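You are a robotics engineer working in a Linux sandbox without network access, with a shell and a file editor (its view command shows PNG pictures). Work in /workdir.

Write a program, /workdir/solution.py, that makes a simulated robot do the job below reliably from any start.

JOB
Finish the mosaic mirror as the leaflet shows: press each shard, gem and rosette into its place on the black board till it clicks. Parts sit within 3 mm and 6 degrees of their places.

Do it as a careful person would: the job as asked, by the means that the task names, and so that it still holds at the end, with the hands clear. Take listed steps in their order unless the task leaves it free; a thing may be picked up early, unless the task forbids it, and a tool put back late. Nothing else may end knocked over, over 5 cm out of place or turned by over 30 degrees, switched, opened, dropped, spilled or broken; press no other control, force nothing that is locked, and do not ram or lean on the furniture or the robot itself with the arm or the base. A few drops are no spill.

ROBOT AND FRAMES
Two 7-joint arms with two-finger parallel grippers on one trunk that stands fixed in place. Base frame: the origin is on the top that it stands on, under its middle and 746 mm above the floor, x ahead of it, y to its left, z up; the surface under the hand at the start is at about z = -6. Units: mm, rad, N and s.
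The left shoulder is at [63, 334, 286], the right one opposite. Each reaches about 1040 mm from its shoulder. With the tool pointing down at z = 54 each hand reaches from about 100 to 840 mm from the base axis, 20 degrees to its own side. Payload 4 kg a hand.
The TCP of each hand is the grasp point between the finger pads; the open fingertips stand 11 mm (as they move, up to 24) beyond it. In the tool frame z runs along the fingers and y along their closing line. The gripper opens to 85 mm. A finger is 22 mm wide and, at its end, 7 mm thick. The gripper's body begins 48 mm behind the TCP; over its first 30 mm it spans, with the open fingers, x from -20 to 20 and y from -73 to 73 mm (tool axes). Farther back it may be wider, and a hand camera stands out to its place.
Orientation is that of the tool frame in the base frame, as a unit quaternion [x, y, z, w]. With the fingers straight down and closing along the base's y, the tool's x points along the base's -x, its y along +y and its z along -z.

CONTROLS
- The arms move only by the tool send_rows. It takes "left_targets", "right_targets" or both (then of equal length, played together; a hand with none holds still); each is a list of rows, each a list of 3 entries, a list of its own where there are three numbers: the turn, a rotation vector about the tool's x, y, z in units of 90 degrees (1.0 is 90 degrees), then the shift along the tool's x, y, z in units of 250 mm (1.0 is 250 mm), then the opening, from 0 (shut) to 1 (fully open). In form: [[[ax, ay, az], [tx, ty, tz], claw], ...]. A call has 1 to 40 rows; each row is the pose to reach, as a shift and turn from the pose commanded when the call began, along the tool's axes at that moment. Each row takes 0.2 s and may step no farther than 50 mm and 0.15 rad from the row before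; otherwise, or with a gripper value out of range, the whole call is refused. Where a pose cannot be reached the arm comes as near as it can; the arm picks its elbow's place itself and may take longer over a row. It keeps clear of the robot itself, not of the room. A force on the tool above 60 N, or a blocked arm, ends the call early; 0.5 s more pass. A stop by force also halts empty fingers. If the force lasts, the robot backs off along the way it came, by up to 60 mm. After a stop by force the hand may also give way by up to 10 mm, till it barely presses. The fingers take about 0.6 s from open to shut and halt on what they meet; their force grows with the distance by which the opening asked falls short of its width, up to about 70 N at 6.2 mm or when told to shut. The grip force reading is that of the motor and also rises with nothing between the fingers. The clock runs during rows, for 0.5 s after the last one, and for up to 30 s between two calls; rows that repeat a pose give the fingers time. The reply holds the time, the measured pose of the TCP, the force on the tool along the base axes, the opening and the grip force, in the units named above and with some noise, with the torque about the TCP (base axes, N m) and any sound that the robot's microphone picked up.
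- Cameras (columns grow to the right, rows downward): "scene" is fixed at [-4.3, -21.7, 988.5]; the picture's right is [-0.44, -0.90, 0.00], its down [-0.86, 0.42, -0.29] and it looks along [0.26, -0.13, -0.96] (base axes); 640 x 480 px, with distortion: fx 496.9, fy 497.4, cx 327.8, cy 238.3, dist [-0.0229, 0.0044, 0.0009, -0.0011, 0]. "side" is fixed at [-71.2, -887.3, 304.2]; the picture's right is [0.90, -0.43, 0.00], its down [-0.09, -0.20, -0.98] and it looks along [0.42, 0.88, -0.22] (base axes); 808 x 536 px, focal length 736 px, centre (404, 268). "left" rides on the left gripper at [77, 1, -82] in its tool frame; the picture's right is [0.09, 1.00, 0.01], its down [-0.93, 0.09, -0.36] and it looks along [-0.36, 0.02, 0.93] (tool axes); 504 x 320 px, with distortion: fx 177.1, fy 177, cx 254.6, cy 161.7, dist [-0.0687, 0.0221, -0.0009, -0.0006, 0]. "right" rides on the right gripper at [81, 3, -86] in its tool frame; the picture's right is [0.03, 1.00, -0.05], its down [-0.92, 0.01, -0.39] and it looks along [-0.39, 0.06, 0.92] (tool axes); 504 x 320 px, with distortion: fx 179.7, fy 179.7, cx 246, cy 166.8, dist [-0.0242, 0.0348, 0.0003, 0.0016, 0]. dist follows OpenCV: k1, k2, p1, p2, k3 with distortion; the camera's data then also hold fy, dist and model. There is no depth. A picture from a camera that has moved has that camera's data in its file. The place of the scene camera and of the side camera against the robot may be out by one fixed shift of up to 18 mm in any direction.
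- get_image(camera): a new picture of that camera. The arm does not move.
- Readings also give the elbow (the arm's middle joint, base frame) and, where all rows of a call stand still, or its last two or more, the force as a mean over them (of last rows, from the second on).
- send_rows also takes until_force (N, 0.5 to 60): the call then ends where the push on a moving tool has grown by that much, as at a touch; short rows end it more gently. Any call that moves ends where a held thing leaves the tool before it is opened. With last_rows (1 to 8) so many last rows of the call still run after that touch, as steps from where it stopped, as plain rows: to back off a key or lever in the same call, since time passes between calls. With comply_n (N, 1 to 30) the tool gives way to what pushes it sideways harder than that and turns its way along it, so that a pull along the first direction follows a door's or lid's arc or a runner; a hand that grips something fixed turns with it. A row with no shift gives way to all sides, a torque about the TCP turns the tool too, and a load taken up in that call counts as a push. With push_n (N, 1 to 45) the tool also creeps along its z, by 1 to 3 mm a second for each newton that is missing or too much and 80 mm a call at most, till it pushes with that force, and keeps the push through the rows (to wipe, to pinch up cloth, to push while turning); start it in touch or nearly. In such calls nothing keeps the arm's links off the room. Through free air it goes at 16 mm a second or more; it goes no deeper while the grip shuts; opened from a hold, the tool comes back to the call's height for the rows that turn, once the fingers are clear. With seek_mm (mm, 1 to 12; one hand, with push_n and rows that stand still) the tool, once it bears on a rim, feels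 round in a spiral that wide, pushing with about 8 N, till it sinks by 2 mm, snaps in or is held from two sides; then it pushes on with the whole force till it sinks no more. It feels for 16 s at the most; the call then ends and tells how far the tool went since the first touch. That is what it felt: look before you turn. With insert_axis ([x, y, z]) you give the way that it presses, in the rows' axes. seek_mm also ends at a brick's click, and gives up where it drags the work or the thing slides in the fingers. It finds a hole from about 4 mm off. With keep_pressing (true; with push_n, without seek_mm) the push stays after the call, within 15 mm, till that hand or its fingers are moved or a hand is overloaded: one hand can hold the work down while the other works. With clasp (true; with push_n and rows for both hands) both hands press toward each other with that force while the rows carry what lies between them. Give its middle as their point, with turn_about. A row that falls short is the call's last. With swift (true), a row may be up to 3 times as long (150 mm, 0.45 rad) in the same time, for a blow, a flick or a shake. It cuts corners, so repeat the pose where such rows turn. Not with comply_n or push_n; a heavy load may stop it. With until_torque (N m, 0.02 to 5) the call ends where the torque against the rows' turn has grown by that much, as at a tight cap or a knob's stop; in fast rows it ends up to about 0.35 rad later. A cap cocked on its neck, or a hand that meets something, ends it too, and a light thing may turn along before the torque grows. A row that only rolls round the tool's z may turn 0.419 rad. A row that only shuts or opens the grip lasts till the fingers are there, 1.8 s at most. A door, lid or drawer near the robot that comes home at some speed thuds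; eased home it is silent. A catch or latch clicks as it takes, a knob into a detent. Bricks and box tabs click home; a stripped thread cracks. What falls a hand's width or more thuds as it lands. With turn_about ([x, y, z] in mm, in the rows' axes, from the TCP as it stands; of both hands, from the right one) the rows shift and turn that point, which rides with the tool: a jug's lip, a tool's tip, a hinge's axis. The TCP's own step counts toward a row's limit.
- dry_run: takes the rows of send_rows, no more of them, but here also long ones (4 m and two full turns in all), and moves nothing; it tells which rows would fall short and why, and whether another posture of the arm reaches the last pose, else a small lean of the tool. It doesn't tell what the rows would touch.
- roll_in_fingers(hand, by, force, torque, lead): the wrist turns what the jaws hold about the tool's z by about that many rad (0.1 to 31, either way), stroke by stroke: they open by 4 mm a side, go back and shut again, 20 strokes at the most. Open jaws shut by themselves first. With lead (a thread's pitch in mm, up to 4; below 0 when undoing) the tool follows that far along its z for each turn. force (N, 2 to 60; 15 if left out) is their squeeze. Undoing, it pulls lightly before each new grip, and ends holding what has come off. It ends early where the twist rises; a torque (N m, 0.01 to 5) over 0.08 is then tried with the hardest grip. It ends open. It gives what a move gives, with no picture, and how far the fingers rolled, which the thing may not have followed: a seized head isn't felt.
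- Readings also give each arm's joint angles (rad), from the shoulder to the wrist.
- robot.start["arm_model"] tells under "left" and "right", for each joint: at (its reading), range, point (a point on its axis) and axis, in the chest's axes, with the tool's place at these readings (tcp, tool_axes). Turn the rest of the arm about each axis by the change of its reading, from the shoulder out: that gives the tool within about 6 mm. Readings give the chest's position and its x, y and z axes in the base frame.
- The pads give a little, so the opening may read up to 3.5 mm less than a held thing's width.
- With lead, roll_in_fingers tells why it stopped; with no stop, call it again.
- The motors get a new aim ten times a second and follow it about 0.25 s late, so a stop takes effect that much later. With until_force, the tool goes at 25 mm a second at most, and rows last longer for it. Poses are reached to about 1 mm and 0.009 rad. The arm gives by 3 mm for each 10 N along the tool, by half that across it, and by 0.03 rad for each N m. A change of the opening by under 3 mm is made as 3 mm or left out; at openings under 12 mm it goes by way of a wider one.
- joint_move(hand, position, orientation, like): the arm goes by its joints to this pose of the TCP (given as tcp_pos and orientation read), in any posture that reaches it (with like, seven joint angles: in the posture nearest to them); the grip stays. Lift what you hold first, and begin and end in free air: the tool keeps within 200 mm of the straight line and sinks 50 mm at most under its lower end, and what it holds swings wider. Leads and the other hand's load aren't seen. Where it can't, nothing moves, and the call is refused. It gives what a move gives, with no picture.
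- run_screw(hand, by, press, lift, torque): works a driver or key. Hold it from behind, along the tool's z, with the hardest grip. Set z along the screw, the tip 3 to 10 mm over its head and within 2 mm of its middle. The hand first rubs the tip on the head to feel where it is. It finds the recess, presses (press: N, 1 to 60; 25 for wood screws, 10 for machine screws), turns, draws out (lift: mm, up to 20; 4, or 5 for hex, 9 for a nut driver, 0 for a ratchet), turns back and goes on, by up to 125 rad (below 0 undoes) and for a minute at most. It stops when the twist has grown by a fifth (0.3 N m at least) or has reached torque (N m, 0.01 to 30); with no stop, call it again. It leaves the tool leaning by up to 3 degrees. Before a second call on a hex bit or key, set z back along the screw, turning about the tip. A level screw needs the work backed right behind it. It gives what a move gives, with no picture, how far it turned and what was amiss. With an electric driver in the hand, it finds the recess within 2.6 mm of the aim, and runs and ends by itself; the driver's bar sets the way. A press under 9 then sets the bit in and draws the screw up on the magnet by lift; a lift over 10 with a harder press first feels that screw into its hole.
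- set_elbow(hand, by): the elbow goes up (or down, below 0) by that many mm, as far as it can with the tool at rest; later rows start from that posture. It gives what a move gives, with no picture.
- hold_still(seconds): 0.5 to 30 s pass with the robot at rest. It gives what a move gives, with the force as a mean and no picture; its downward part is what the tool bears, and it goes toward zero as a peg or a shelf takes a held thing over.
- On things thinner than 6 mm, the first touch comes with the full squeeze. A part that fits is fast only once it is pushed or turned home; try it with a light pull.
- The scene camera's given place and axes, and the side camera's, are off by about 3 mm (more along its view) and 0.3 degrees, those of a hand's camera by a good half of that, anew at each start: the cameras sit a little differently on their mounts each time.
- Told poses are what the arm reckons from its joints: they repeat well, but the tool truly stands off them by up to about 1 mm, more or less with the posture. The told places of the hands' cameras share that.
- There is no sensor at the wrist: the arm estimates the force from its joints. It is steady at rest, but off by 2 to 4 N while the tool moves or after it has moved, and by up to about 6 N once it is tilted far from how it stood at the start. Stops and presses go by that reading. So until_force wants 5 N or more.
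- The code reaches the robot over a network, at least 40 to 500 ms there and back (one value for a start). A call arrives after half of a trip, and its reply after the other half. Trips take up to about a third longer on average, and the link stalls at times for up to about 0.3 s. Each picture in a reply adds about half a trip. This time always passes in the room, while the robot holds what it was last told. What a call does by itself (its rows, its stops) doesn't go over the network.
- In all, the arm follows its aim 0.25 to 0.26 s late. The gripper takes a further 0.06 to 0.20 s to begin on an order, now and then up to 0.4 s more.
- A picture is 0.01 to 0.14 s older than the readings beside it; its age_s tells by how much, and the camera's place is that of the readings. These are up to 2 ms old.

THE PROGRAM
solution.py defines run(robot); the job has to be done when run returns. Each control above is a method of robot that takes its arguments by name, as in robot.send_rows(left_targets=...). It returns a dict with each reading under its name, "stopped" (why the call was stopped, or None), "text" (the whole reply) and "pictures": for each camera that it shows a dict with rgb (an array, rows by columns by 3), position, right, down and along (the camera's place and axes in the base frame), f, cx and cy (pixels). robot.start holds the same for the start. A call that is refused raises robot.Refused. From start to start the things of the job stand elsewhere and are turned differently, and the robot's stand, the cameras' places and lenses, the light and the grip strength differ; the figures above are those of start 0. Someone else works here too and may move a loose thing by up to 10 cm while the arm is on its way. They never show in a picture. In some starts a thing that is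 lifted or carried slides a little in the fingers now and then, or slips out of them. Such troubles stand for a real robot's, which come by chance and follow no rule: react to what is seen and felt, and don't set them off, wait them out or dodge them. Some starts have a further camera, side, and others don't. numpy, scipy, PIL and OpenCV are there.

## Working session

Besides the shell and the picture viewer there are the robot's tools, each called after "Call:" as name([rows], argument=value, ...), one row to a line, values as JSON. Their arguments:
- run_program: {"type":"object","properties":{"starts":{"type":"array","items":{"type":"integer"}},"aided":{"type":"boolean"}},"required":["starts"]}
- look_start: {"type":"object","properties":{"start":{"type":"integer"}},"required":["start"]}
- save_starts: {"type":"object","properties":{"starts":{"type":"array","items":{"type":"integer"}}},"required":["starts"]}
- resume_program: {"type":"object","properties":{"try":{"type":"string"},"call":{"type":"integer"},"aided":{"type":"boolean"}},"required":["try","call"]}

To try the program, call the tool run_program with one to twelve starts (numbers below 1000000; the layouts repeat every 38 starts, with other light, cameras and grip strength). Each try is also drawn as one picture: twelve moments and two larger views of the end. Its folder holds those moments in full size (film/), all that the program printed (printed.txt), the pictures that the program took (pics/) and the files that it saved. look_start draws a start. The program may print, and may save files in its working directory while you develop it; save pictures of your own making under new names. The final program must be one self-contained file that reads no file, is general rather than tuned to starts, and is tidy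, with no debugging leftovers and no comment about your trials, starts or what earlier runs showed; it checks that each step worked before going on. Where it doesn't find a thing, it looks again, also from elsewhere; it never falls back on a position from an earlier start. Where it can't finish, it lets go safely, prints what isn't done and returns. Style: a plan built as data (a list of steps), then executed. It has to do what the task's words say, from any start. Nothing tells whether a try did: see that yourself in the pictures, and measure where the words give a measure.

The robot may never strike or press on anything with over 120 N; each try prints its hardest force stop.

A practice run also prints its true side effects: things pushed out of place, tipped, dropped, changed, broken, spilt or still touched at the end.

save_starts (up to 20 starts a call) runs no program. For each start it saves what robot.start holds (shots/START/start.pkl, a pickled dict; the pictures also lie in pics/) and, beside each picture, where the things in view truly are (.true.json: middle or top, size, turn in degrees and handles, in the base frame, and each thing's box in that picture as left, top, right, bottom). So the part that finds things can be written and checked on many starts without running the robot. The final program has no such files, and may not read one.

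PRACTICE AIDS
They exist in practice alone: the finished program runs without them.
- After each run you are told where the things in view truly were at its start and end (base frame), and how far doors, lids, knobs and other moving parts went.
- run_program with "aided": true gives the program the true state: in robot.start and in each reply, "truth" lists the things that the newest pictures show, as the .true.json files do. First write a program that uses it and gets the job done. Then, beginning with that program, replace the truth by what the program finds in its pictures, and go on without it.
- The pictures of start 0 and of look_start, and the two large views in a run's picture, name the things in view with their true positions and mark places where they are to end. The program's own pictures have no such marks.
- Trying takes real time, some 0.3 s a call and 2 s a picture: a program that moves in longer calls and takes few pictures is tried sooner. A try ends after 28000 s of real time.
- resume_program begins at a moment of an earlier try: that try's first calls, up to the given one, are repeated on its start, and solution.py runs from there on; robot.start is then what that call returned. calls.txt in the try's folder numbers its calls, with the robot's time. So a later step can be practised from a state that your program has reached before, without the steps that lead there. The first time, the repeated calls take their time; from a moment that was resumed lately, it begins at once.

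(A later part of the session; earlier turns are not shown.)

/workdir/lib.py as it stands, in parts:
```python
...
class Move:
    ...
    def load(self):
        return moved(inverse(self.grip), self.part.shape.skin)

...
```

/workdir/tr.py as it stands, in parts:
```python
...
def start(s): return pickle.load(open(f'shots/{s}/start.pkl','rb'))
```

```bash
cd /workdir && cat src/h_job.py
```

```text
# ---------------------------------------------------------------- the job

LEAFLET = [("teal", "pink", "yellow", "blue"), ("red", "green", "purple", "orange"), ("gem",) * 2, ("rosette",) * 4]

# Places to look from: along and across the row of trays, the height, and the tool's spin toward the outside.
BOARD_STATIONS = [(0, 0, 190, 0.0), (0, 40, 90, -1.6), (0, 0, 80, 0.0), (0, -40, 90, 1.6)]
TRAY_STATIONS = [(40, 420, 280, -1.2), (70, 310, 200, 1.2), (-70, 300, 220, -0.4)]
MORE_STATIONS = [(-150, 480, 220, 0.0), (130, 330, 170, -1.5), (110, 100, 170, 1.5), (-60, 120, 170, -1.0), (0, 0, 150, 1.2)]
# Places from which to look at a part, along the tool's axes.
SIDE_STATIONS = [(-40, 135, -65), (-10, 50, -85), (-30, 15, -100), (0, 5, -150)]
MOST_MISFITS = 9


class Job:
    def __init__(self, robot):
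        self.robot, self.sounds, self.detours, self.misfits = robot, [], [], 0
        self.arms = [Arm(robot, side, self.sounds) for side in ("left", "right")]
        self.scene = Camera((12, 12, 12, 0.005, 0.005, 0.005))
        self.bench = None

    @property
    def planner(self):
        return Planner(self.bench, self.arms)

    def obstacles(self):
        unknown = [box((-999, -999, -99), (999, 999, 275))]
        return self.planner.obstacles() if self.bench else Bench.POST + unknown

    def park(self, but=None):
        for arm in self.arms:
            if arm is not but:
                arm.park(self.obstacles())

    # -- looking

    def scene_view(self):
        picture = self.robot.get_image(camera="scene")["pictures"]["scene"]
        return View(picture, self.scene, [solid for arm in self.arms for solid in arm.solids()])

    def tour(self, arm, stations):
        """Views from those of the stations that the arm can get to."""
        self.park(but=arm)
        views = []
        for x, y, height, spin in stations:
            point = moved(self.bench.board.row, (x, y * arm.outward, 0))
            with suppress(NoWay):
                arm.travel(arm.above(point, height, spin * arm.outward), self.obstacles(), FULL_OPENING)
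                views.append(arm.look())
        return views

    def touch_board(self, arm):
        """The height of the board's face, as the fingertips feel it."""
        spots = moved(self.bench.board.sized, at_height(rectangle(224, 116), 0))
        start = min((arm.above(spot, spot[2] + tip_depth(0) + 10, 0) for spot in spots),
                    key=lambda pose: abs(length(pose[:2, 3] - arm.shoulder[:2]) - 420))
        arm.travel(shift(z=20) @ start, self.obstacles(), 0)
        arm.go(start, rest=0)
        met, height = arm.feel(shift(z=-22) @ start, 6), arm.tool[2, 3] - tip_depth(0)
        arm.go(shift(z=30) @ start, rest=0)
        if not met:
            raise Setback("the board was not felt")
        return height

    def get_bearings(self):
        """Finds the board, and with it how each camera truly sits."""
        self.clear_away()
        cameras = [arm.camera for arm in self.arms]
        for camera in [self.scene, *cameras]:
            camera.mount[:] = 0
        scene = self.scene_view()
        rough = Board.search(scene).fitted([scene], (3, 2, 1.5), leeway=(30, 30, 1, 0.2, 0.05))
        self.bench = bench = Bench(rough)
        wide, close, heights = [], [], []
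        for arm in self.arms:
            wide += self.tour(arm, TRAY_STATIONS)
            views = self.tour(arm, BOARD_STATIONS)
            board = bench.board.fitted(views[:1], (8, 6, 4, 2)).right_way_round(views[:1])
            bench.board = board.fitted(views, (6, 3, 2, 1.5), cameras=[arm.camera])
            if len(views) < 3 or min(bench.board.agreement([view]) for view in views) < 0.6:
                raise Setback("the board is not where it seemed to be")
            heights.append(self.touch_board(arm))
            wide, close = wide + views[:1], close + views
        self.park()
        scene = self.scene_view()
        if np.ptp(heights) > 2 or rough.agreement([scene]) < 0.4 or length((rough.slid([scene]).pose - rough.pose)[:3, 3]) > 2:
            raise Setback("the board has moved")
        bench.board.pose[2, 3] = np.mean(heights)
        bench.board = bench.board.fitted(close, (4, 2, 1.5), leeway=(9, 9, 0.01, 0.1, 0.05), cameras=cameras)
        self.scene.mount[:3] = (bench.board.pose - rough.pose)[:3, 3] @ scene.told[:3, :3]
        bench.board.fitted([scene], (4, 2, 1.5), leeway=[1e-4] * 5, cameras=[self.scene])
        bench.survey([scene, *wide])
        bench.locate([scene, *wide])

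    def track_board(self, views, solids=()):
        """Brings the board's pose up to date."""
        before = self.bench.board
        board = before.slid(views, solids)
        if board.agreement(views, solids) < 0.6:
            more = [] if any(view.camera is self.scene for view in views) else [self.scene_view()]
            board = find_moved_board(views + more, before, solids).slid(views, solids)
            if board.agreement(views, solids) < 0.5 and length(board.holes - before.holes).max() > 5:
                raise Setback("the board is not in sight")
        self.bench.board = board

    def look_around(self):
        """Finds everything anew, from more places if a part is missing."""
        views = []
        for stations in (BOARD_STATIONS[:1] + TRAY_STATIONS[::-1], MORE_STATIONS):
            views += [view for arm in sorted(self.arms, key=lambda arm: arm.parked) for view in self.tour(arm, stations)]
            self.park()
            scene = self.scene_view()
            self.track_board([scene, *views])
            self.bench.survey([scene, *views])
            self.bench.locate([scene, *views])
            if len(self.bench.loose) == len(self.bench.wanted()):
                return

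    def inspect(self, move):
        """Looks at a part from the side, at a stray rosette from two sides, and then from where the fingers go down."""
        arm, part, views = move.arm, move.part, []
        over, solids = self.planner.hover(move.pick, move.load), self.obstacles()
        stray = bool(part.shape.pin) and not part.is_over(self.bench.sockets)
        centred, opening = pose_of(move.pick[:3, :3], part.middle), part.shape.width + 14
        nearer = np.copysign(1, moved(inverse(centred), arm.aim[:3, 3])[1])
        stations = [centred @ shift(x, side * y, z) for x, y, z in SIDE_STATIONS[not stray:] for side in (nearer, -nearer)]
        for station in stations + [arm.above(part.middle, height, arm.stance(over)[5]) for height in (120, 200)]:
            wanted = len(views) < 1 + stray and overlooks(moved(station, arm.bracket[:3, 3]), part.middle + (0, 0, 30))
            if wanted and arm.can_pass(station, over, solids, opening):
                with suppress(NoWay):
                    arm.travel(station, solids, opening)
                    views.append(arm.look())
        with suppress(NoWay):
            arm.travel(over, solids, move.opening)
        views.append(arm.look())
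        if any(overlooks(view.eye, part.middle) for view in views) and not self.bench.inspect(views, part):
            raise Setback(f"the {part.shape.kind} part is not where it was")

    # -- handling

    def choose(self, moves):
        """The first of the moves that the robot can carry out."""
        for move in moves:
            if self.planner.legs(move):
                self.park(but=move.arm)
                if move.arm.can_follow(*self.planner.legs(move)):
                    return move
        raise Setback("there is no way to take the part")

    def approach(self, offer):
        """Chooses a move from what is offered and looks closely, till the choice holds for what is seen there."""
        move = self.choose(offer())
        for _ in range(4):
            seen, over = move, self.planner.hover(move.pick, move.load)
            self.inspect(seen)
            same = (m for m in itertools.islice(offer(), 4) if m.arm is seen.arm and m.part is seen.part
                    and length(untwist(inverse(over) @ m.pick)[3:]) < 0.3)
            move = self.choose(itertools.chain(same, offer()))
            if move.arm is seen.arm and move.part is seen.part:
                break
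        return move

    def reach_down(self, move):
        if move.arm.feel(move.pick, 9) and length((move.arm.tool - move.pick)[:3, 3]) > 2:
            raise Setback("the fingers met something on their way down")

    def take(self, move):
        """Grips the part and lifts it. The pads centre it; along them it lies as the hand came down."""
        arm, over = move.arm, self.planner.hover(move.pick, move.load)
        arm.travel(over, self.obstacles(), move.opening)
        self.reach_down(move)
        move.grip = move.grip @ twist(untwist(inverse(move.pick) @ arm.tool) * (1, 0, 1, 0, 1, 0))
        arm.grip(0)
        if abs(arm.width - move.part.shape.width) > 3.5:
            arm.grip(max(move.opening, arm.width + 2 * RELEASE_GAP))
            raise Setback("the fingers did not close on the part's sides")
        arm.go(over, step=15.0)

    def aim_at_seat(self, move, seat):
        """Holds the part over its seat, sees how both truly lie, and corrects the move."""
        arm, shape, planner = move.arm, move.part.shape, self.planner
        for _ in range(3):
            over = planner.hover(move.place, move.load)
            arm.travel(over, planner.obstacles(move.part), load=move.load)
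            if arm.width < shape.width - 5:
                raise Setback("the part has slipped out")
            view = arm.look()
            held = fit_held(view, shape, arm.tool @ inverse(move.grip), arm.tool)
            print("held", round(held.score, 2), untwist(move.grip @ inverse(arm.tool) @ held.pose) * [1, 1, 1, 57, 57, 57])  # DBG
            move.grip = inverse(held.pose) @ arm.tool
            self.track_board([view], [held.solid] + [part.solid for part in self.bench.loose if part is not move.part])
            move.goal = self.bench.board.pose @ seat
            change = untwist(inverse(over) @ planner.hover(move.place, move.load))
            if length(change[:3]) < 10 and length(change[3:]) < 0.15:
                return

    def let_go(self, move):
        move.arm.grip(move.release)
        move.part.pose, move.part.pressed = move.goal, False
        move.arm.go(shift(z=35) @ move.arm.aim)

    def insert(self, move):
        """Takes the part to its seat and presses it in, unless it stays too high to be in it."""
        arm, shape, seat = move.arm, move.part.shape, inverse(self.bench.board.pose) @ move.goal
        self.take(move)
        for width in (4, 7, 10):
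            self.aim_at_seat(move, seat)
            arm.follow(through([arm.aim] + [shift(z=z) @ move.place for z in (21, 8 + shape.pin)], 10.0))
            idle = arm.force
            arm.feel(shift(z=-8) @ move.place, 6)
            print("contact", untwist(inverse(move.goal) @ arm.tool @ inverse(move.grip))[:3], arm.clicked)  # DBG
            if shape.pin and not arm.clicked and (arm.tool - move.place)[2, 3] > 3:
                arm.seek(width)
                print("sought", untwist(inverse(move.goal) @ arm.tool @ inverse(move.grip))[:3], arm.clicked)  # DBG
            if arm.clicked or (arm.tool - move.place)[2, 3] < 6.5:
                arm.press(idle, GRIPPED_PUSH)
                break
        self.let_go(move)

    def touch(self, move):
        """Rests the shut fingertips on the part, and gives the force that was read in free air."""
        arm = move.arm
        arm.travel(self.planner.hover(move.pick, move.load), self.obstacles(), 0)
        arm.go(shift(z=10) @ move.pick)
        idle = arm.force
        if not arm.feel(shift(z=-10) @ move.pick, 5):
            raise Setback("the part was not felt")
        return idle

    def press_from_above(self, move):
        move.arm.press(self.touch(move), HARDEST_PUSH)
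        move.part.pressed = True
        move.arm.go(shift(z=35) @ move.arm.aim, move.part.shape.width + 14)

    def lay_down(self, move):
        """Puts the part where it can be taken better."""
        arm = move.arm
        self.take(move)
        arm.travel(self.planner.hover(move.place, move.load), self.planner.obstacles(move.part), load=move.load)
        arm.feel(shift(z=-6 * (move.action == "lay")) @ move.place, 6)
        self.let_go(move)

    def drag(self, move):
        arm = move.arm
        self.touch(move)
        arm.wipe(move.place @ inverse(move.pick) @ arm.aim)
        move.part.pose = move.goal
        arm.go(shift(z=30) @ arm.aim)

    def push(self, move):
        arm = move.arm
        arm.travel(self.planner.hover(move.pick, move.load), self.obstacles(), 0)
        self.reach_down(move)
        way = (move.place - move.pick)[:3, 3]
        arm.feel(shift(*PUSH_GAP * unit(way)) @ move.place, 12)
        move.part.pose = move.goal
        arm.follow([shift(*-PUSH_GAP * unit(way)) @ arm.aim, self.planner.hover(arm.aim, move.load)])

    def sits(self, move, seat):
        """Looks whether the part that the arm has just left is in its seat."""
        bench, shape, view = self.bench, move.part.shape, move.arm.look()
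        self.track_board([view], [part.solid for part in bench.loose])
        place = bench.board.pose @ seat
        fits = [fit_part([view], shape, place, (give, give, 0.05, 1e-3, 1e-3, give / 100), solids=bench.board.mosaic())
                for give in (0.15, 2.0)]
        seen = best_of(fit for fit in fits if shape.alike(fit.pose, place, 3.0, np.radians(6)))
        seen.score -= 0.2 * colour_miss(shape.kind, view, outline_in(view, shape, seen.pose))
        print("seated", round(seen.score, 2), untwist(inverse(place) @ seen.pose)[[0, 1, 5]] * [1, 1, 57], bench.board.pose[:2, 3], round(yaw_of(bench.board.pose) * 57.3, 1))  # DBG
        return seen.score > 0.3

    def note_misfit(self, part):
        """A tile that fails to go in again and again may look the same from both sides, and be face down."""
        self.misfits += 1
        if self.misfits == MOST_MISFITS:
            raise DeadEnd("the part does not go into its seat")
        if self.misfits % 3 == 0 and not part.shape.pin:
            part.pose = part.pose @ part.shape.rests[1]

    def fit(self, kind, number):
        """Brings a part of this kind into its seat with this number, till it has clicked and is seen to sit there."""
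        bench, shape = self.bench, self.bench.shapes[kind]
        actions = {"fit": self.insert, "press": self.press_from_above, "lay": self.lay_down, "tip": self.lay_down,
                   "drag": self.drag, "push": self.push, "topple": self.push}
        seat = shape.seats[number]
        for _ in range(7):
            parts = [part for part in bench.loose if part.shape is shape]
            if not parts:
                raise Setback(f"no {kind} part is in sight")
            move = self.approach(lambda: self.planner.moves(parts, bench.board.pose @ seat, self.detours))
            print("==", kind, move.action, move.arm.side, move.part.middle, f"s{move.part.score:.2f} tilt{tilt_of(move.part.pose):.2f} lean{np.arccos(-move.grip[2, 2]):.2f} c{move.cost:.1f}")  # DBG
            if move.action not in ("fit", "press"):
                self.detours.append(move.action)
            actions[move.action](move)
            if move.arm.clicked and move.part in parts and self.sits(move, seat):
                bench.loose.remove(move.part)
                bench.board.seated.append((shape, seat))
                self.sounds.clear()
                self.detours, self.misfits = [], 0
                return
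            if move.action == "fit":
                self.note_misfit(move.part)
            elif move.action in ("tip", "topple"):
                self.look_around()
        raise Setback("the part does not click into its seat")

    # -- the plan

    def free_hands(self):
        """Sets down whatever a hand still holds, and lifts the hands off the work."""
        for arm in self.arms:
            with suppress(Setback, self.robot.Refused):
                if arm.opening == 0 and arm.width > 8:
                    arm.feel(shift(z=-120) @ arm.aim, 6)
                    arm.grip(arm.width + 2 * RELEASE_GAP)
                if arm.aim[2, 3] < 90:
                    arm.go(shift(z=95 - arm.aim[2, 3]) @ arm.aim)

    def clear_away(self):
        self.free_hands()
        for arm in self.arms:
            with suppress(Setback, self.robot.Refused):
                arm.park(self.obstacles())
        self.park()

    def carry_out(self, step):
        """Tries a step several times, with a fresh look after each setback. Tells whether it worked."""
        for attempt in range(step.tries):
            try:
                if attempt and step.looks_again:
                    self.look_around()
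                step.action(self, *step.arguments)
                return True
            except Exception as trouble:
                print(f"{step.name}: {trouble}")
                isinstance(trouble, Setback) or print("TRACE", "back", __import__("traceback").format_exc())  # DBG
                self.free_hands()
                if isinstance(trouble, DeadEnd):
                    break
        return False


@dataclass
class Step:
    name: str
    action: object
    arguments: tuple = ()
    tries: int = 4
    looks_again: bool = False


def build_plan():
    plan = [Step("find the board and the parts", Job.get_bearings)]
    for kinds in LEAFLET:
        for k, kind in enumerate(kinds):
            number = kinds[:k].count(kind)
            name = f"the {kind} shard" if kind in SHARDS else f"{kind} {number + 1}"
            plan.append(Step(f"press in {name}", Job.fit, (kind, number), tries=10, looks_again=True))
    return plan + [Step("move the hands clear", Job.clear_away)]


def run(robot):
    job, plan = Job(robot), build_plan()
    for k, step in enumerate(plan):
        if not job.carry_out(step):
            with suppress(Setback, robot.Refused):
                job.clear_away()
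            print("Not done:", "; ".join(step.name for step in plan[k:]))
            return
    print("The mosaic mirror is finished.")
```

```bash
cd /workdir && grep -n -E '^\[(2[4-9][0-9]|3[0-9][0-9])\]' runs/028_start214403/log.txt | cut -c1-260 | head -80; cat show.py
```

```text
36:[251] == orange lay left [ 268.  -358.7    8.6] s0.85 tilt0.37 lean0.76 c11.4
37:[269] == orange fit left [ 171.2 -161.4    2.7] s0.82 tilt0.00 lean0.00 c1.1
38:[274] press in the orange shard: the left arm finds no way
39:[283] REFUSED joint_move it found no way there; nothing moved
40:[283] press in the orange shard: it found no way there; nothing moved
41:[283] TRACE back Traceback (most recent call last):
68:[295] REFUSED joint_move it found no way there; nothing moved
69:[295] press in the orange shard: it found no way there; nothing moved
70:[295] TRACE back Traceback (most recent call last):
97:[307] REFUSED joint_move it found no way there; nothing moved
98:[307] press in the orange shard: it found no way there; nothing moved
99:[307] TRACE back Traceback (most recent call last):
126:[319] REFUSED joint_move it found no way there; nothing moved
127:[319] press in the orange shard: it found no way there; nothing moved
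128:[319] TRACE back Traceback (most recent call last):
155:[330] REFUSED joint_move it found no way there; nothing moved
156:[330] press in the orange shard: it found no way there; nothing moved
157:[330] TRACE back Traceback (most recent call last):
184:[341] REFUSED joint_move it found no way there; nothing moved
185:[341] press in the orange shard: it found no way there; nothing moved
186:[341] TRACE back Traceback (most recent call last):
213:[352] REFUSED joint_move it found no way there; nothing moved
214:[352] press in the orange shard: it found no way there; nothing moved
215:[352] TRACE back Traceback (most recent call last):
242:[363] REFUSED joint_move it found no way there; nothing moved
243:[363] press in the orange shard: it found no way there; nothing moved
244:[363] TRACE back Traceback (most recent call last):
271:[374] REFUSED joint_move it found no way there; nothing moved
272:[374] press in the orange shard: it found no way there; nothing moved
273:[374] TRACE back Traceback (most recent call last):
300:[377] REFUSED joint_move it found no way there; nothing moved
301:[380] REFUSED joint_move it found no way there; nothing moved
302:[380] Not done: press in the orange shard; press in gem 1; press in gem 2; press in rosette 1; press in rosette 2; press in rosette 3; press in rosette 4; move the hands clear
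303:[380] cpu 82 s
"""show.py run a b : readings of calls a..b"""
from dbg import *
import sys
st,calls=pickle.load(open('runs/'+sys.argv[1]+'/calls.pkl','rb'))
np.set_printoptions(precision=1)
for a,b in zip(sys.argv[2::2],sys.argv[3::2]):
  for n in range(int(a),int(b)+1):
    nm,k,r=calls[n-1]
    if isinstance(r,str): print(n,nm,'REFUSED',r); continue
    if nm=='send_rows':
        h='left' if 'left_targets' in k else 'right'; rows=k[h+'_targets']
        print(n,h[0],len(rows),np.array(rows[-1][1])*250,f"o{rows[-1][2]*85:.0f}",{a:b for a,b in k.items() if 'targets' not in a and a!='insert_axis'} or '','->',r[h+'_tcp_pos'],'F',r[h+'_contact_force'],'w',r[h+'_grip_width'],r[h+'_finger_force'],(r['stopped'] or '')[:70],r.get('heard') or '')
    elif nm!='dry_run': print(n,nm,k.get('camera',''))
```

```bash
cd /workdir && python show.py 028_start214403 245 296; python - <<'E'
import pickle, numpy as np
st,calls=pickle.load(open('runs/028_start214403/calls.pkl','rb'))
for n in range(245,297):
    nm,k,r=calls[n-1]
    if isinstance(r,str): print(n,nm,k,r); continue
    if nm=='dry_run': print(n,'dry',list(k)[0],len(list(k.values())[0]),r['text'][:400].replace('\n',' | '))
    elif nm in('send_rows','joint_move'): print(n,nm,r['left_joint angles'],r['left_elbow'],r['right_joint angles'],r['right_tcp_pos'])
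E
```

```text
246 l 36 [-490.5  621.1  370.1] o46  -> [285.2, -292.2, 79.7] F [0.5, 1.9, 0.9] w 46.5 0.1  
247 get_image left
249 l 7 [45.6 48.5 24. ] o46  -> [240.1, -346.0, 72.9] F [1.2, 1.7, 0.2] w 46.5 0.1  
250 get_image left
253 l 6 [0.4 0.  0.8] o46  -> [240.2, -346.9, 72.9] F [1.8, 1.0, 0.6] w 46.5 0.1  
254 l 12 [-29.7   0.4  34.3] o46 {'until_force': 9} -> [256.8, -346.0, 30.4] F [1.5, 1.1, 1.0] w 46.0 0.0  
255 l 1 [0. 0. 0.] o0  -> [256.9, -345.9, 30.2] F [1.4, 1.1, 1.2] w 32.0 21.8  
256 l 5 [ 29.7   0.6 -34.5] o0  -> [239.7, -347.1, 72.5] F [0.1, 0.1, 0.2] w 32.0 21.4  
258 l 10 [-144.2   51.1 -146.4] o0  -> [169.3, -147.4, 68.4] F [3.1, 0.8, 0.5] w 32.0 21.8  
259 l 13 [-33.4  -0.6  34.8] o0 {'until_force': 6} -> [170.1, -147.9, 25.5] F [1.1, 1.4, 2.2] w 32.0 22.0 stopped in row 13 (left hand): the force on the tool changed by as muc 
260 l 1 [0. 0. 0.] o39  -> [169.5, -147.0, 25.5] F [2.0, -0.3, 1.4] w 38.8 0.0  
261 l 3 [ 24.2  -0.1 -25.2] o39  -> [170.7, -147.4, 60.7] F [1.4, 0.5, 1.9] w 38.8 0.1  
264 l 29 [36.5 48.9 -2.6] o46  -> [121.9, -171.9, 87.9] F [-1.0, -1.4, -0.5] w 46.0 0.1  
265 get_image left
267 l 7 [10.1 48.2 20.5] o46  -> [169.4, -161.4, 67.3] F [-1.7, -2.1, 0.5] w 46.0 0.1  
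268 get_image left
271 l 29 [-0.   0.2  0.1] o46  -> [169.4, -161.6, 66.9] F [-0.7, -1.1, 0.6] w 46.0 0.1  
272 l 11 [-0.2  0.  41.7] o46 {'until_force': 9} -> [169.4, -161.7, 24.8] F [-1.6, -2.9, 0.5] w 46.0 0.0  
273 l 1 [0. 0. 0.] o0  -> [169.7, -161.4, 25.3] F [-2.7, -2.4, 0.1] w 32.0 21.4  
274 l 4 [  0.    0.2 -41.9] o0  -> [169.6, -161.3, 67.0] F [-0.6, -1.7, -1.2] w 32.0 21.4  
275 l 30 [  0.    0.3 120. ] o0 {'until_force': 6} -> [170.2, -161.9, 25.0] F [0.5, -0.8, 0.7] w 32.0 21.9 stopped in row 13 (left hand): the force on the tool changed by as muc 
276 l 1 [0. 0. 0.] o39  -> [170.2, -161.9, 25.0] F [0.4, -0.9, 0.2] w 39.2 0.1  
277 l 5 [  0.2  -0.2 -70. ] o39  -> [169.7, -161.9, 95.7] F [-1.5, -3.1, 1.3] w 39.2 0.0  
279 l 10 [ -60.6 -144.   -94.1] o85  -> [313.5, -101.6, 189.3] F [-1.4, -3.1, 0.4] w 85.2 0.0  
280 get_image left
282 l 26 [-546.1 -255.1 -260.7] o85  -> [258.7, 498.7, 450.3] F [-0.3, -1.9, 0.0] w 85.2 0.1  
283 joint_move REFUSED it found no way there; nothing moved
285 l 26 [-347.1  492.7  261.2] o85  -> [312.7, -102.0, 188.8] F [-0.5, -1.9, -0.1] w 85.2 0.1  
286 get_image left
288 l 12 [-286.9   23.1  -31.7] o85  -> [147.3, 133.9, 221.5] F [-0.9, -1.2, -0.7] w 85.2 0.1  
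289 get_image left
291 l 10 [-154.2 -125.8  -57.9] o85  -> [271.9, 289.1, 279.8] F [-1.0, -3.4, 0.8] w 85.2 0.0  
292 get_image left
294 l 21 [-208.7  -25.4 -169.9] o85  -> [258.4, 499.3, 449.7] F [0.1, -2.4, -0.1] w 85.2 0.1  
295 joint_move REFUSED it found no way there; nothing moved
245 dry left_targets 35 every row is in reach
246 send_rows [1.749, 0.911, 0.716, 1.88, 0.731, -0.408, -0.663] [6.9, -1.0, 539.8] [-0.593, -0.115, 0.096, 1.508, 0.01, 1.749, -0.01] [260.0, -499.2, 449.6]
248 dry left_targets 6 every row is in reach
249 send_rows [1.808, 0.956, 0.646, 1.731, 0.686, -0.243, -0.709] [-14.9, -8.0, 524.9] [-0.593, -0.115, 0.096, 1.508, 0.01, 1.749, -0.01] [260.1, -499.2, 449.6]
251 dry left_targets 17 every row is in reach
252 dry left_targets 5 every row is in reach
253 send_rows [1.806, 0.956, 0.642, 1.728, 0.688, -0.239, -0.709] [-14.0, -8.1, 525.1] [-0.593, -0.115, 0.096, 1.508, 0.01, 1.749, -0.01] [260.1, -499.2, 449.6]
254 send_rows [1.78, 1.063, 0.672, 1.719, 0.618, -0.356, -0.682] [-10.0, -32.9, 487.0] [-0.593, -0.115, 0.096, 1.508, 0.01, 1.749, -0.01] [260.1, -499.2, 449.6]
255 send_rows [1.78, 1.063, 0.672, 1.721, 0.616, -0.358, -0.682] [-10.0, -32.9, 487.0] [-0.593, -0.115, 0.096, 1.508, 0.01, 1.749, -0.01] [260.1, -499.2, 449.6]
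256 send_rows [1.785, 0.948, 0.613, 1.733, 0.613, -0.246, -0.616] [-7.1, -6.9, 527.9] [-0.593, -0.115, 0.096, 1.508, 0.01, 1.749, -0.01] [260.1, -499.2, 449.6]
257 dry left_targets 9 every row is in reach
258 send_rows [1.573, 0.759, 0.538, 2.41, 0.693, -0.911, -0.443] [66.0, 38.1, 588.9] [-0.593, -0.115, 0.096, 1.508, 0.01, 1.749, -0.01] [260.1, -499.2, 449.6]
259 send_rows [1.553, 0.927, 0.518, 2.407, 0.606, -1.072, -0.377] [71.9, -7.8, 536.0] [-0.593, -0.115, 0.096, 1.508, 0.01, 1.749, -0.01] [260.1, -499.2, 449.6]
260 send_rows [1.553, 0.92, 0.518, 2.405, 0.614, -1.056, -0.384] [72.1, -6.0, 539.0] [-0.593, -0.115, 0.096, 1.508, 0.01, 1.749, -0.01] [260.1, -499.2, 449.6]
261 send_rows [1.552, 0.789, 0.522, 2.41, 0.681, -0.942, -0.417] [71.8, 30.0, 580.0] [-0.593, -0.115, 0.096, 1.508, 0.01, 1.749, -0.01] [260.1, -499.1, 449.6]
262 dry left_targets 40 every row is in reach
263 dry left_targets 28 every row is in reach
264 send_rows [1.817, 0.763, 0.614, 1.614, 2.621, -0.932, 0.555] [-4.9, 43.9, 587.0] [-0.593, -0.115, 0.096, 1.508, 0.01, 1.749, -0.01] [260.1, -499.2, 449.6]
266 dry left_targets 6 every row is in reach
267 send_rows [1.707, 0.789, 0.588, 1.639, 2.602, -0.88, 0.667] [26.0, 30.9, 580.1] [-0.593, -0.115, 0.096, 1.508, 0.01, 1.749, -0.01] [260.2, -499.2, 449.6]
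269 dry left_targets 40 every row is in reach
270 dry left_targets 28 every row is in reach
271 send_rows [1.838, 0.86, 0.826, 1.646, 2.407, -0.97, -2.307] [-18.0, 16.9, 557.1] [-0.593, -0.115, 0.096, 1.508, 0.01, 1.749, -0.01] [260.1, -499.1, 449.6]
272 send_rows [1.805, 0.929, 0.775, 1.663, 2.339, -0.897, -2.265] [-11.9, -1.9, 533.9] [-0.593, -0.115, 0.096, 1.508, 0.01, 1.749, -0.01] [260.1, -499.2, 449.6]
273 send_rows [1.805, 0.927, 0.775, 1.665, 2.339, -0.897, -2.265] [-11.9, -1.9, 535.0] [-0.593, -0.115, 0.096, 1.508, 0.01, 1.749, -0.01] [260.1, -499.2, 449.6]
274 send_rows [1.84, 0.862, 0.833, 1.646, 2.4, -0.974, -2.311] [-18.8, 16.9, 556.1] [-0.593, -0.115, 0.096, 1.508, 0.01, 1.749, -0.01] [260.1, -499.2, 449.5]
275 send_rows [1.813, 0.93, 0.785, 1.665, 2.335, -0.897, -2.265] [-15.1, -2.0, 533.9] [-0.593, -0.115, 0.096, 1.508, 0.01, 1.749, -0.01] [260.1, -499.2, 449.6]
276 send_rows [1.813, 0.93, 0.785, 1.665, 2.335, -0.897, -2.265] [-15.0, -1.9, 532.9] [-0.593, -0.115, 0.096, 1.508, 0.01, 1.749, -0.01] [260.1, -499.2, 449.6]
277 send_rows [1.861, 0.824, 0.873, 1.623, 2.435, -1.035, -2.335] [-22.0, 29.0, 568.0] [-0.593, -0.115, 0.096, 1.508, 0.01, 1.749, -0.01] [260.1, -499.2, 449.6]
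278 dry left_targets 9 every row is in reach
279 send_rows [1.639, 0.744, 1.077, 1.518, 2.471, -1.285, -2.576] [49.2, 41.2, 592.0] [-0.593, -0.115, 0.096, 1.508, 0.01, 1.749, -0.01] [260.1, -499.2, 449.6]
281 dry left_targets 25 every row is in reach
282 send_rows [0.995, 0.353, 2.281, 1.531, 2.864, -1.836, -2.604] [154.9, 213.1, 679.1] [-0.593, -0.115, 0.096, 1.508, 0.01, 1.749, -0.01] [260.1, -499.2, 449.6]
283 joint_move {'hand': 'left', 'position': [260.388653068536, 498.785034056275, 450.0], 'like': [-0.7, -0.12, 0, np.float64(1.531), 0, np.float64(-1.836), 0], 'orientation': [0.9393727128473789, 0.3428978074554513, 2.0996435116748194e-17, 5.751998929974542e-17]} it found no way there; nothing moved
284 dry left_targets 25 every row is in reach
285 send_rows [1.721, 0.881, 1.344, 1.524, 2.276, -1.428, -2.435] [21.0, 2.9, 548.8] [-0.593, -0.115, 0.096, 1.508, 0.01, 1.749, -0.01] [260.1, -499.2, 449.6]
287 dry left_targets 11 every row is in reach
288 send_rows [2.735, 0.497, 2.15, 2.286, 2.7, -1.185, -1.932] [-122.0, 235.2, 652.9] [-0.593, -0.115, 0.096, 1.508, 0.01, 1.749, -0.01] [260.1, -499.1, 449.6]
290 dry left_targets 9 every row is in reach
291 send_rows [2.283, 0.328, 2.464, 2.135, 2.93, -1.274, -1.475] [-18.0, 212.8, 683.1] [-0.593, -0.115, 0.096, 1.508, 0.01, 1.749, -0.01] [260.1, -499.2, 449.6]
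293 dry left_targets 20 every row is in reach
294 send_rows [1.059, 0.323, 2.3, 1.534, 2.885, -1.82, -2.635] [142.0, 216.8, 683.0] [-0.593, -0.115, 0.096, 1.508, 0.01, 1.749, -0.01] [260.1, -499.2, 449.6]
295 joint_move {'hand': 'left', 'position': [260.388653068536, 498.785034056275, 450.0], 'like': [-0.7, -0.12, 0, np.float64(1.534), 0, np.float64(-1.82), 0], 'orientation': [0.9393727128473789, 0.3428978074554513, 2.0996435116748194e-17, 5.751998929974542e-17]} it found no way there; nothing moved
296 dry left_targets 25 every row is in reach
```

View /workdir/runs/028_start214403/film.png

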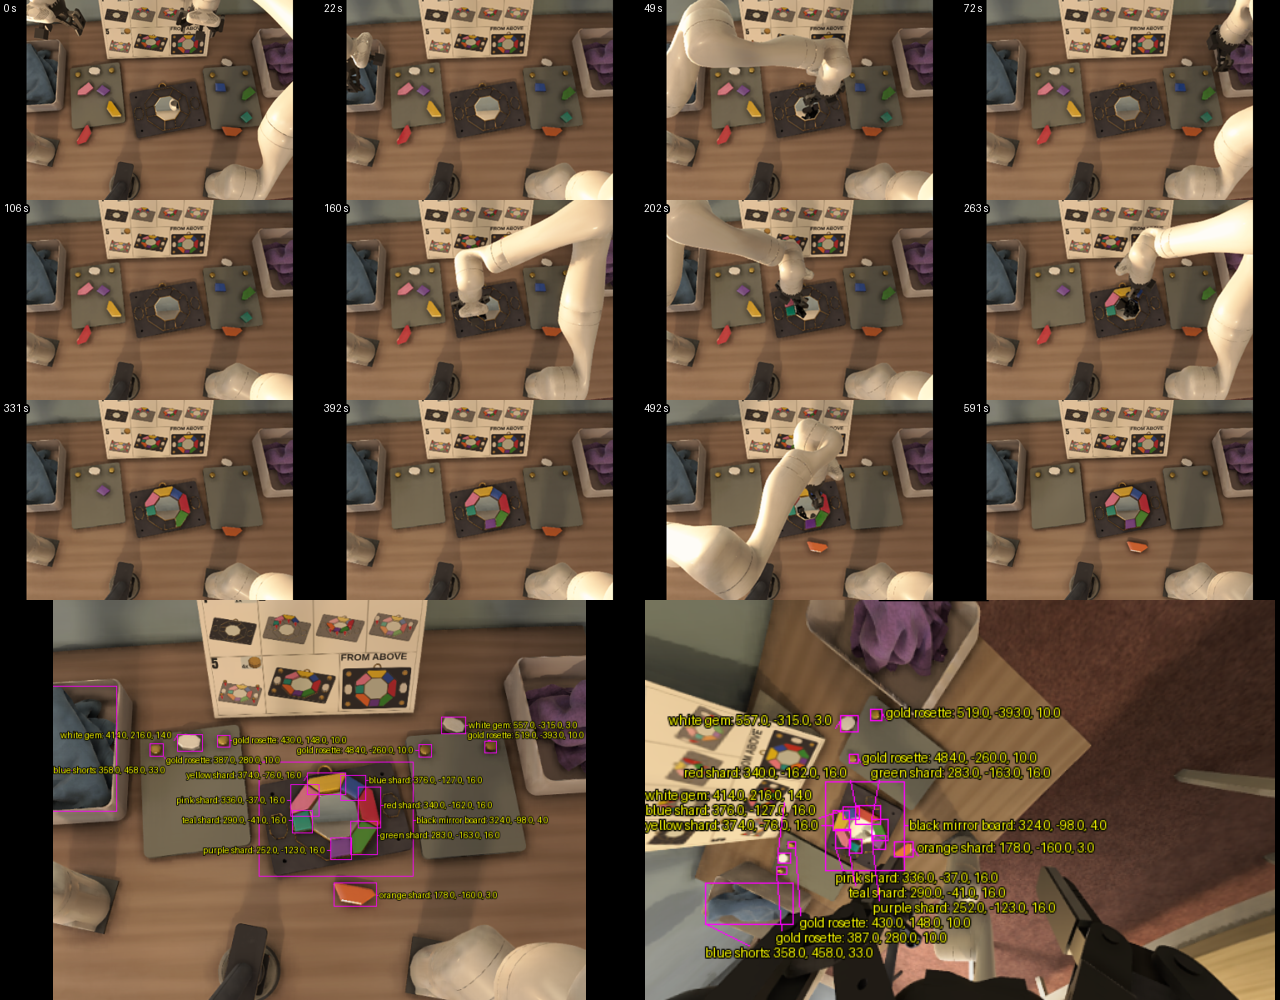

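```bash
cd /workdir && cat > t59.py <<'E'
import pickle, numpy as np, glob, os
from collections import Counter
starts=Counter()
for d in sorted(glob.glob('runs/0[12]*_start*')):
    f=d+'/calls.pkl'
    if not os.path.exists(f): continue
    try: st,calls=pickle.load(open(f,'rb'))
    except Exception as e: continue
    out=[]
    for s in('left','right'):
        j=np.array(st[s+'_joint angles']); starts[(s,j[1]>0,j[3]>0,j[5]>0)]+=1
        J=[(n+1,np.array(r[s+'_joint angles'])) for n,(nm,k,r) in enumerate(calls) if not isinstance(r,str) and s+'_joint angles' in r]
        neg=[n for n,j in J if j[5]<0]; n3=[n for n,j in J if j[3]<0]
        if neg: out.append((s,'j6<0',neg[0],neg[-1],len(neg),round(min(j[5] for n,j in J),2),'maxj5',round(max(abs(j[4]) for n,j in J),2)))
        if n3: out.append((s,'j4<0',n3[0],n3[-1]))
        big=[n for n,j in J if abs(j[4])>2]
        if big and not neg: out.append((s,'j5big',big[0],big[-1],round(max(abs(j[4]) for n,j in J),2)))
    ref=[n+1 for n,(nm,k,r) in enumerate(calls) if isinstance(r,str)]
    jm=sum(nm=='joint_move' for nm,k,r in calls)
    if out or ref: print(d[5:],out,'refused',ref,'jm',jm)
print(starts)
print(st['arm_model']['left']['range'], st['arm_model']['right']['range'])
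E
python t59.py; python - <<'E'
import pickle,glob,numpy as np
from collections import Counter
c=Counter()
for f in glob.glob('/workdir/shots/*/start.pkl'):
    st=pickle.load(open(f,'rb'))
    for s in('left','right'):
        j=np.array(st[s+'_joint angles']); c[(s,bool(j[1]>0),bool(j[3]>0),bool(j[5]>0))]+=1
print(c)
E
```

```text
013_start52 [('left', 'j6<0', 242, 246, 5, np.float64(-0.71), 'maxj5', np.float64(0.97))] refused [] jm 8
015_start2 [('left', 'j6<0', 349, 399, 5, np.float64(-0.11), 'maxj5', np.float64(1.73))] refused [] jm 13
015_start7 [('right', 'j6<0', 258, 261, 2, np.float64(-0.43), 'maxj5', np.float64(0.84))] refused [] jm 13
015_start9 [('left', 'j6<0', 172, 281, 7, np.float64(-0.46), 'maxj5', np.float64(0.97)), ('right', 'j6<0', 193, 196, 4, np.float64(-0.94), 'maxj5', np.float64(0.74))] refused [] jm 6
016_start2 [('left', 'j6<0', 336, 344, 4, np.float64(-0.39), 'maxj5', np.float64(0.82)), ('right', 'j6<0', 267, 276, 4, np.float64(-0.1), 'maxj5', np.float64(0.98))] refused [] jm 4
016_start7 [('left', 'j6<0', 550, 550, 1, np.float64(-0.1), 'maxj5', np.float64(2.5)), ('right', 'j6<0', 450, 450, 1, np.float64(-0.0), 'maxj5', np.float64(1.08))] refused [] jm 10
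016_start9 [('left', 'j6<0', 196, 482, 13, np.float64(-0.65), 'maxj5', np.float64(1.66))] refused [] jm 9
021_start955465 [('right', 'j6<0', 167, 178, 7, np.float64(-0.29), 'maxj5', np.float64(1.03))] refused [] jm 7
024_start701988 [('left', 'j5big', 550, 550, np.float64(2.22))] refused [] jm 16
024_start773609 [('right', 'j6<0', 210, 213, 2, np.float64(-0.34), 'maxj5', np.float64(1.09))] refused [] jm 8
024_start88463 [('left', 'j6<0', 220, 223, 4, np.float64(-0.36), 'maxj5', np.float64(0.94))] refused [] jm 9
025_start701988 [('right', 'j6<0', 1457, 2021, 29, np.float64(-0.27), 'maxj5', np.float64(2.0))] refused [] jm 11
026_start467408 [('left', 'j6<0', 320, 327, 5, np.float64(-0.68), 'maxj5', np.float64(0.84)), ('right', 'j6<0', 187, 669, 233, np.float64(-1.98), 'maxj5', np.float64(3.07))] refused [] jm 20
026_start732916 [('right', 'j6<0', 392, 402, 6, np.float64(-0.53), 'maxj5', np.float64(1.03))] refused [] jm 14
027_start732916 [('left', 'j6<0', 141, 900, 292, np.float64(-2.05), 'maxj5', np.float64(2.82)), ('right', 'j6<0', 844, 847, 4, np.float64(-1.01), 'maxj5', np.float64(1.67))] refused [] jm 19
027_start88463 [('left', 'j6<0', 123, 819, 263, np.float64(-2.05), 'maxj5', np.float64(2.78)), ('right', 'j6<0', 762, 765, 4, np.float64(-0.78), 'maxj5', np.float64(1.3))] refused [] jm 26
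028_start214403 [('left', 'j6<0', 246, 379, 55, np.float64(-1.84), 'maxj5', np.float64(2.94))] refused [283, 295, 307, 319, 330, 341, 352, 363, 374, 377, 380] jm 15
Counter({('right', np.True_, np.True_, np.True_): 81, ('left', np.True_, np.True_, np.True_): 77, ('left', np.False_, np.True_, np.True_): 5, ('right', np.False_, np.True_, np.True_): 1})
[[-3.05433, 3.05433], [-2.19911, 2.19911], [-3.05433, 3.05433], [0.03491, 2.53073], [-3.05433, 3.05433], [-2.04204, 2.04204], [-3.05433, 3.05433]] [[-3.05433, 3.05433], [-2.19911, 2.19911], [-3.05433, 3.05433], [0.03491, 2.53073], [-3.05433, 3.05433], [-2.04204, 2.04204], [-3.05433, 3.05433]]
Counter({('right', True, True, True): 40, ('left', True, True, True): 39, ('left', False, True, True): 1})
```

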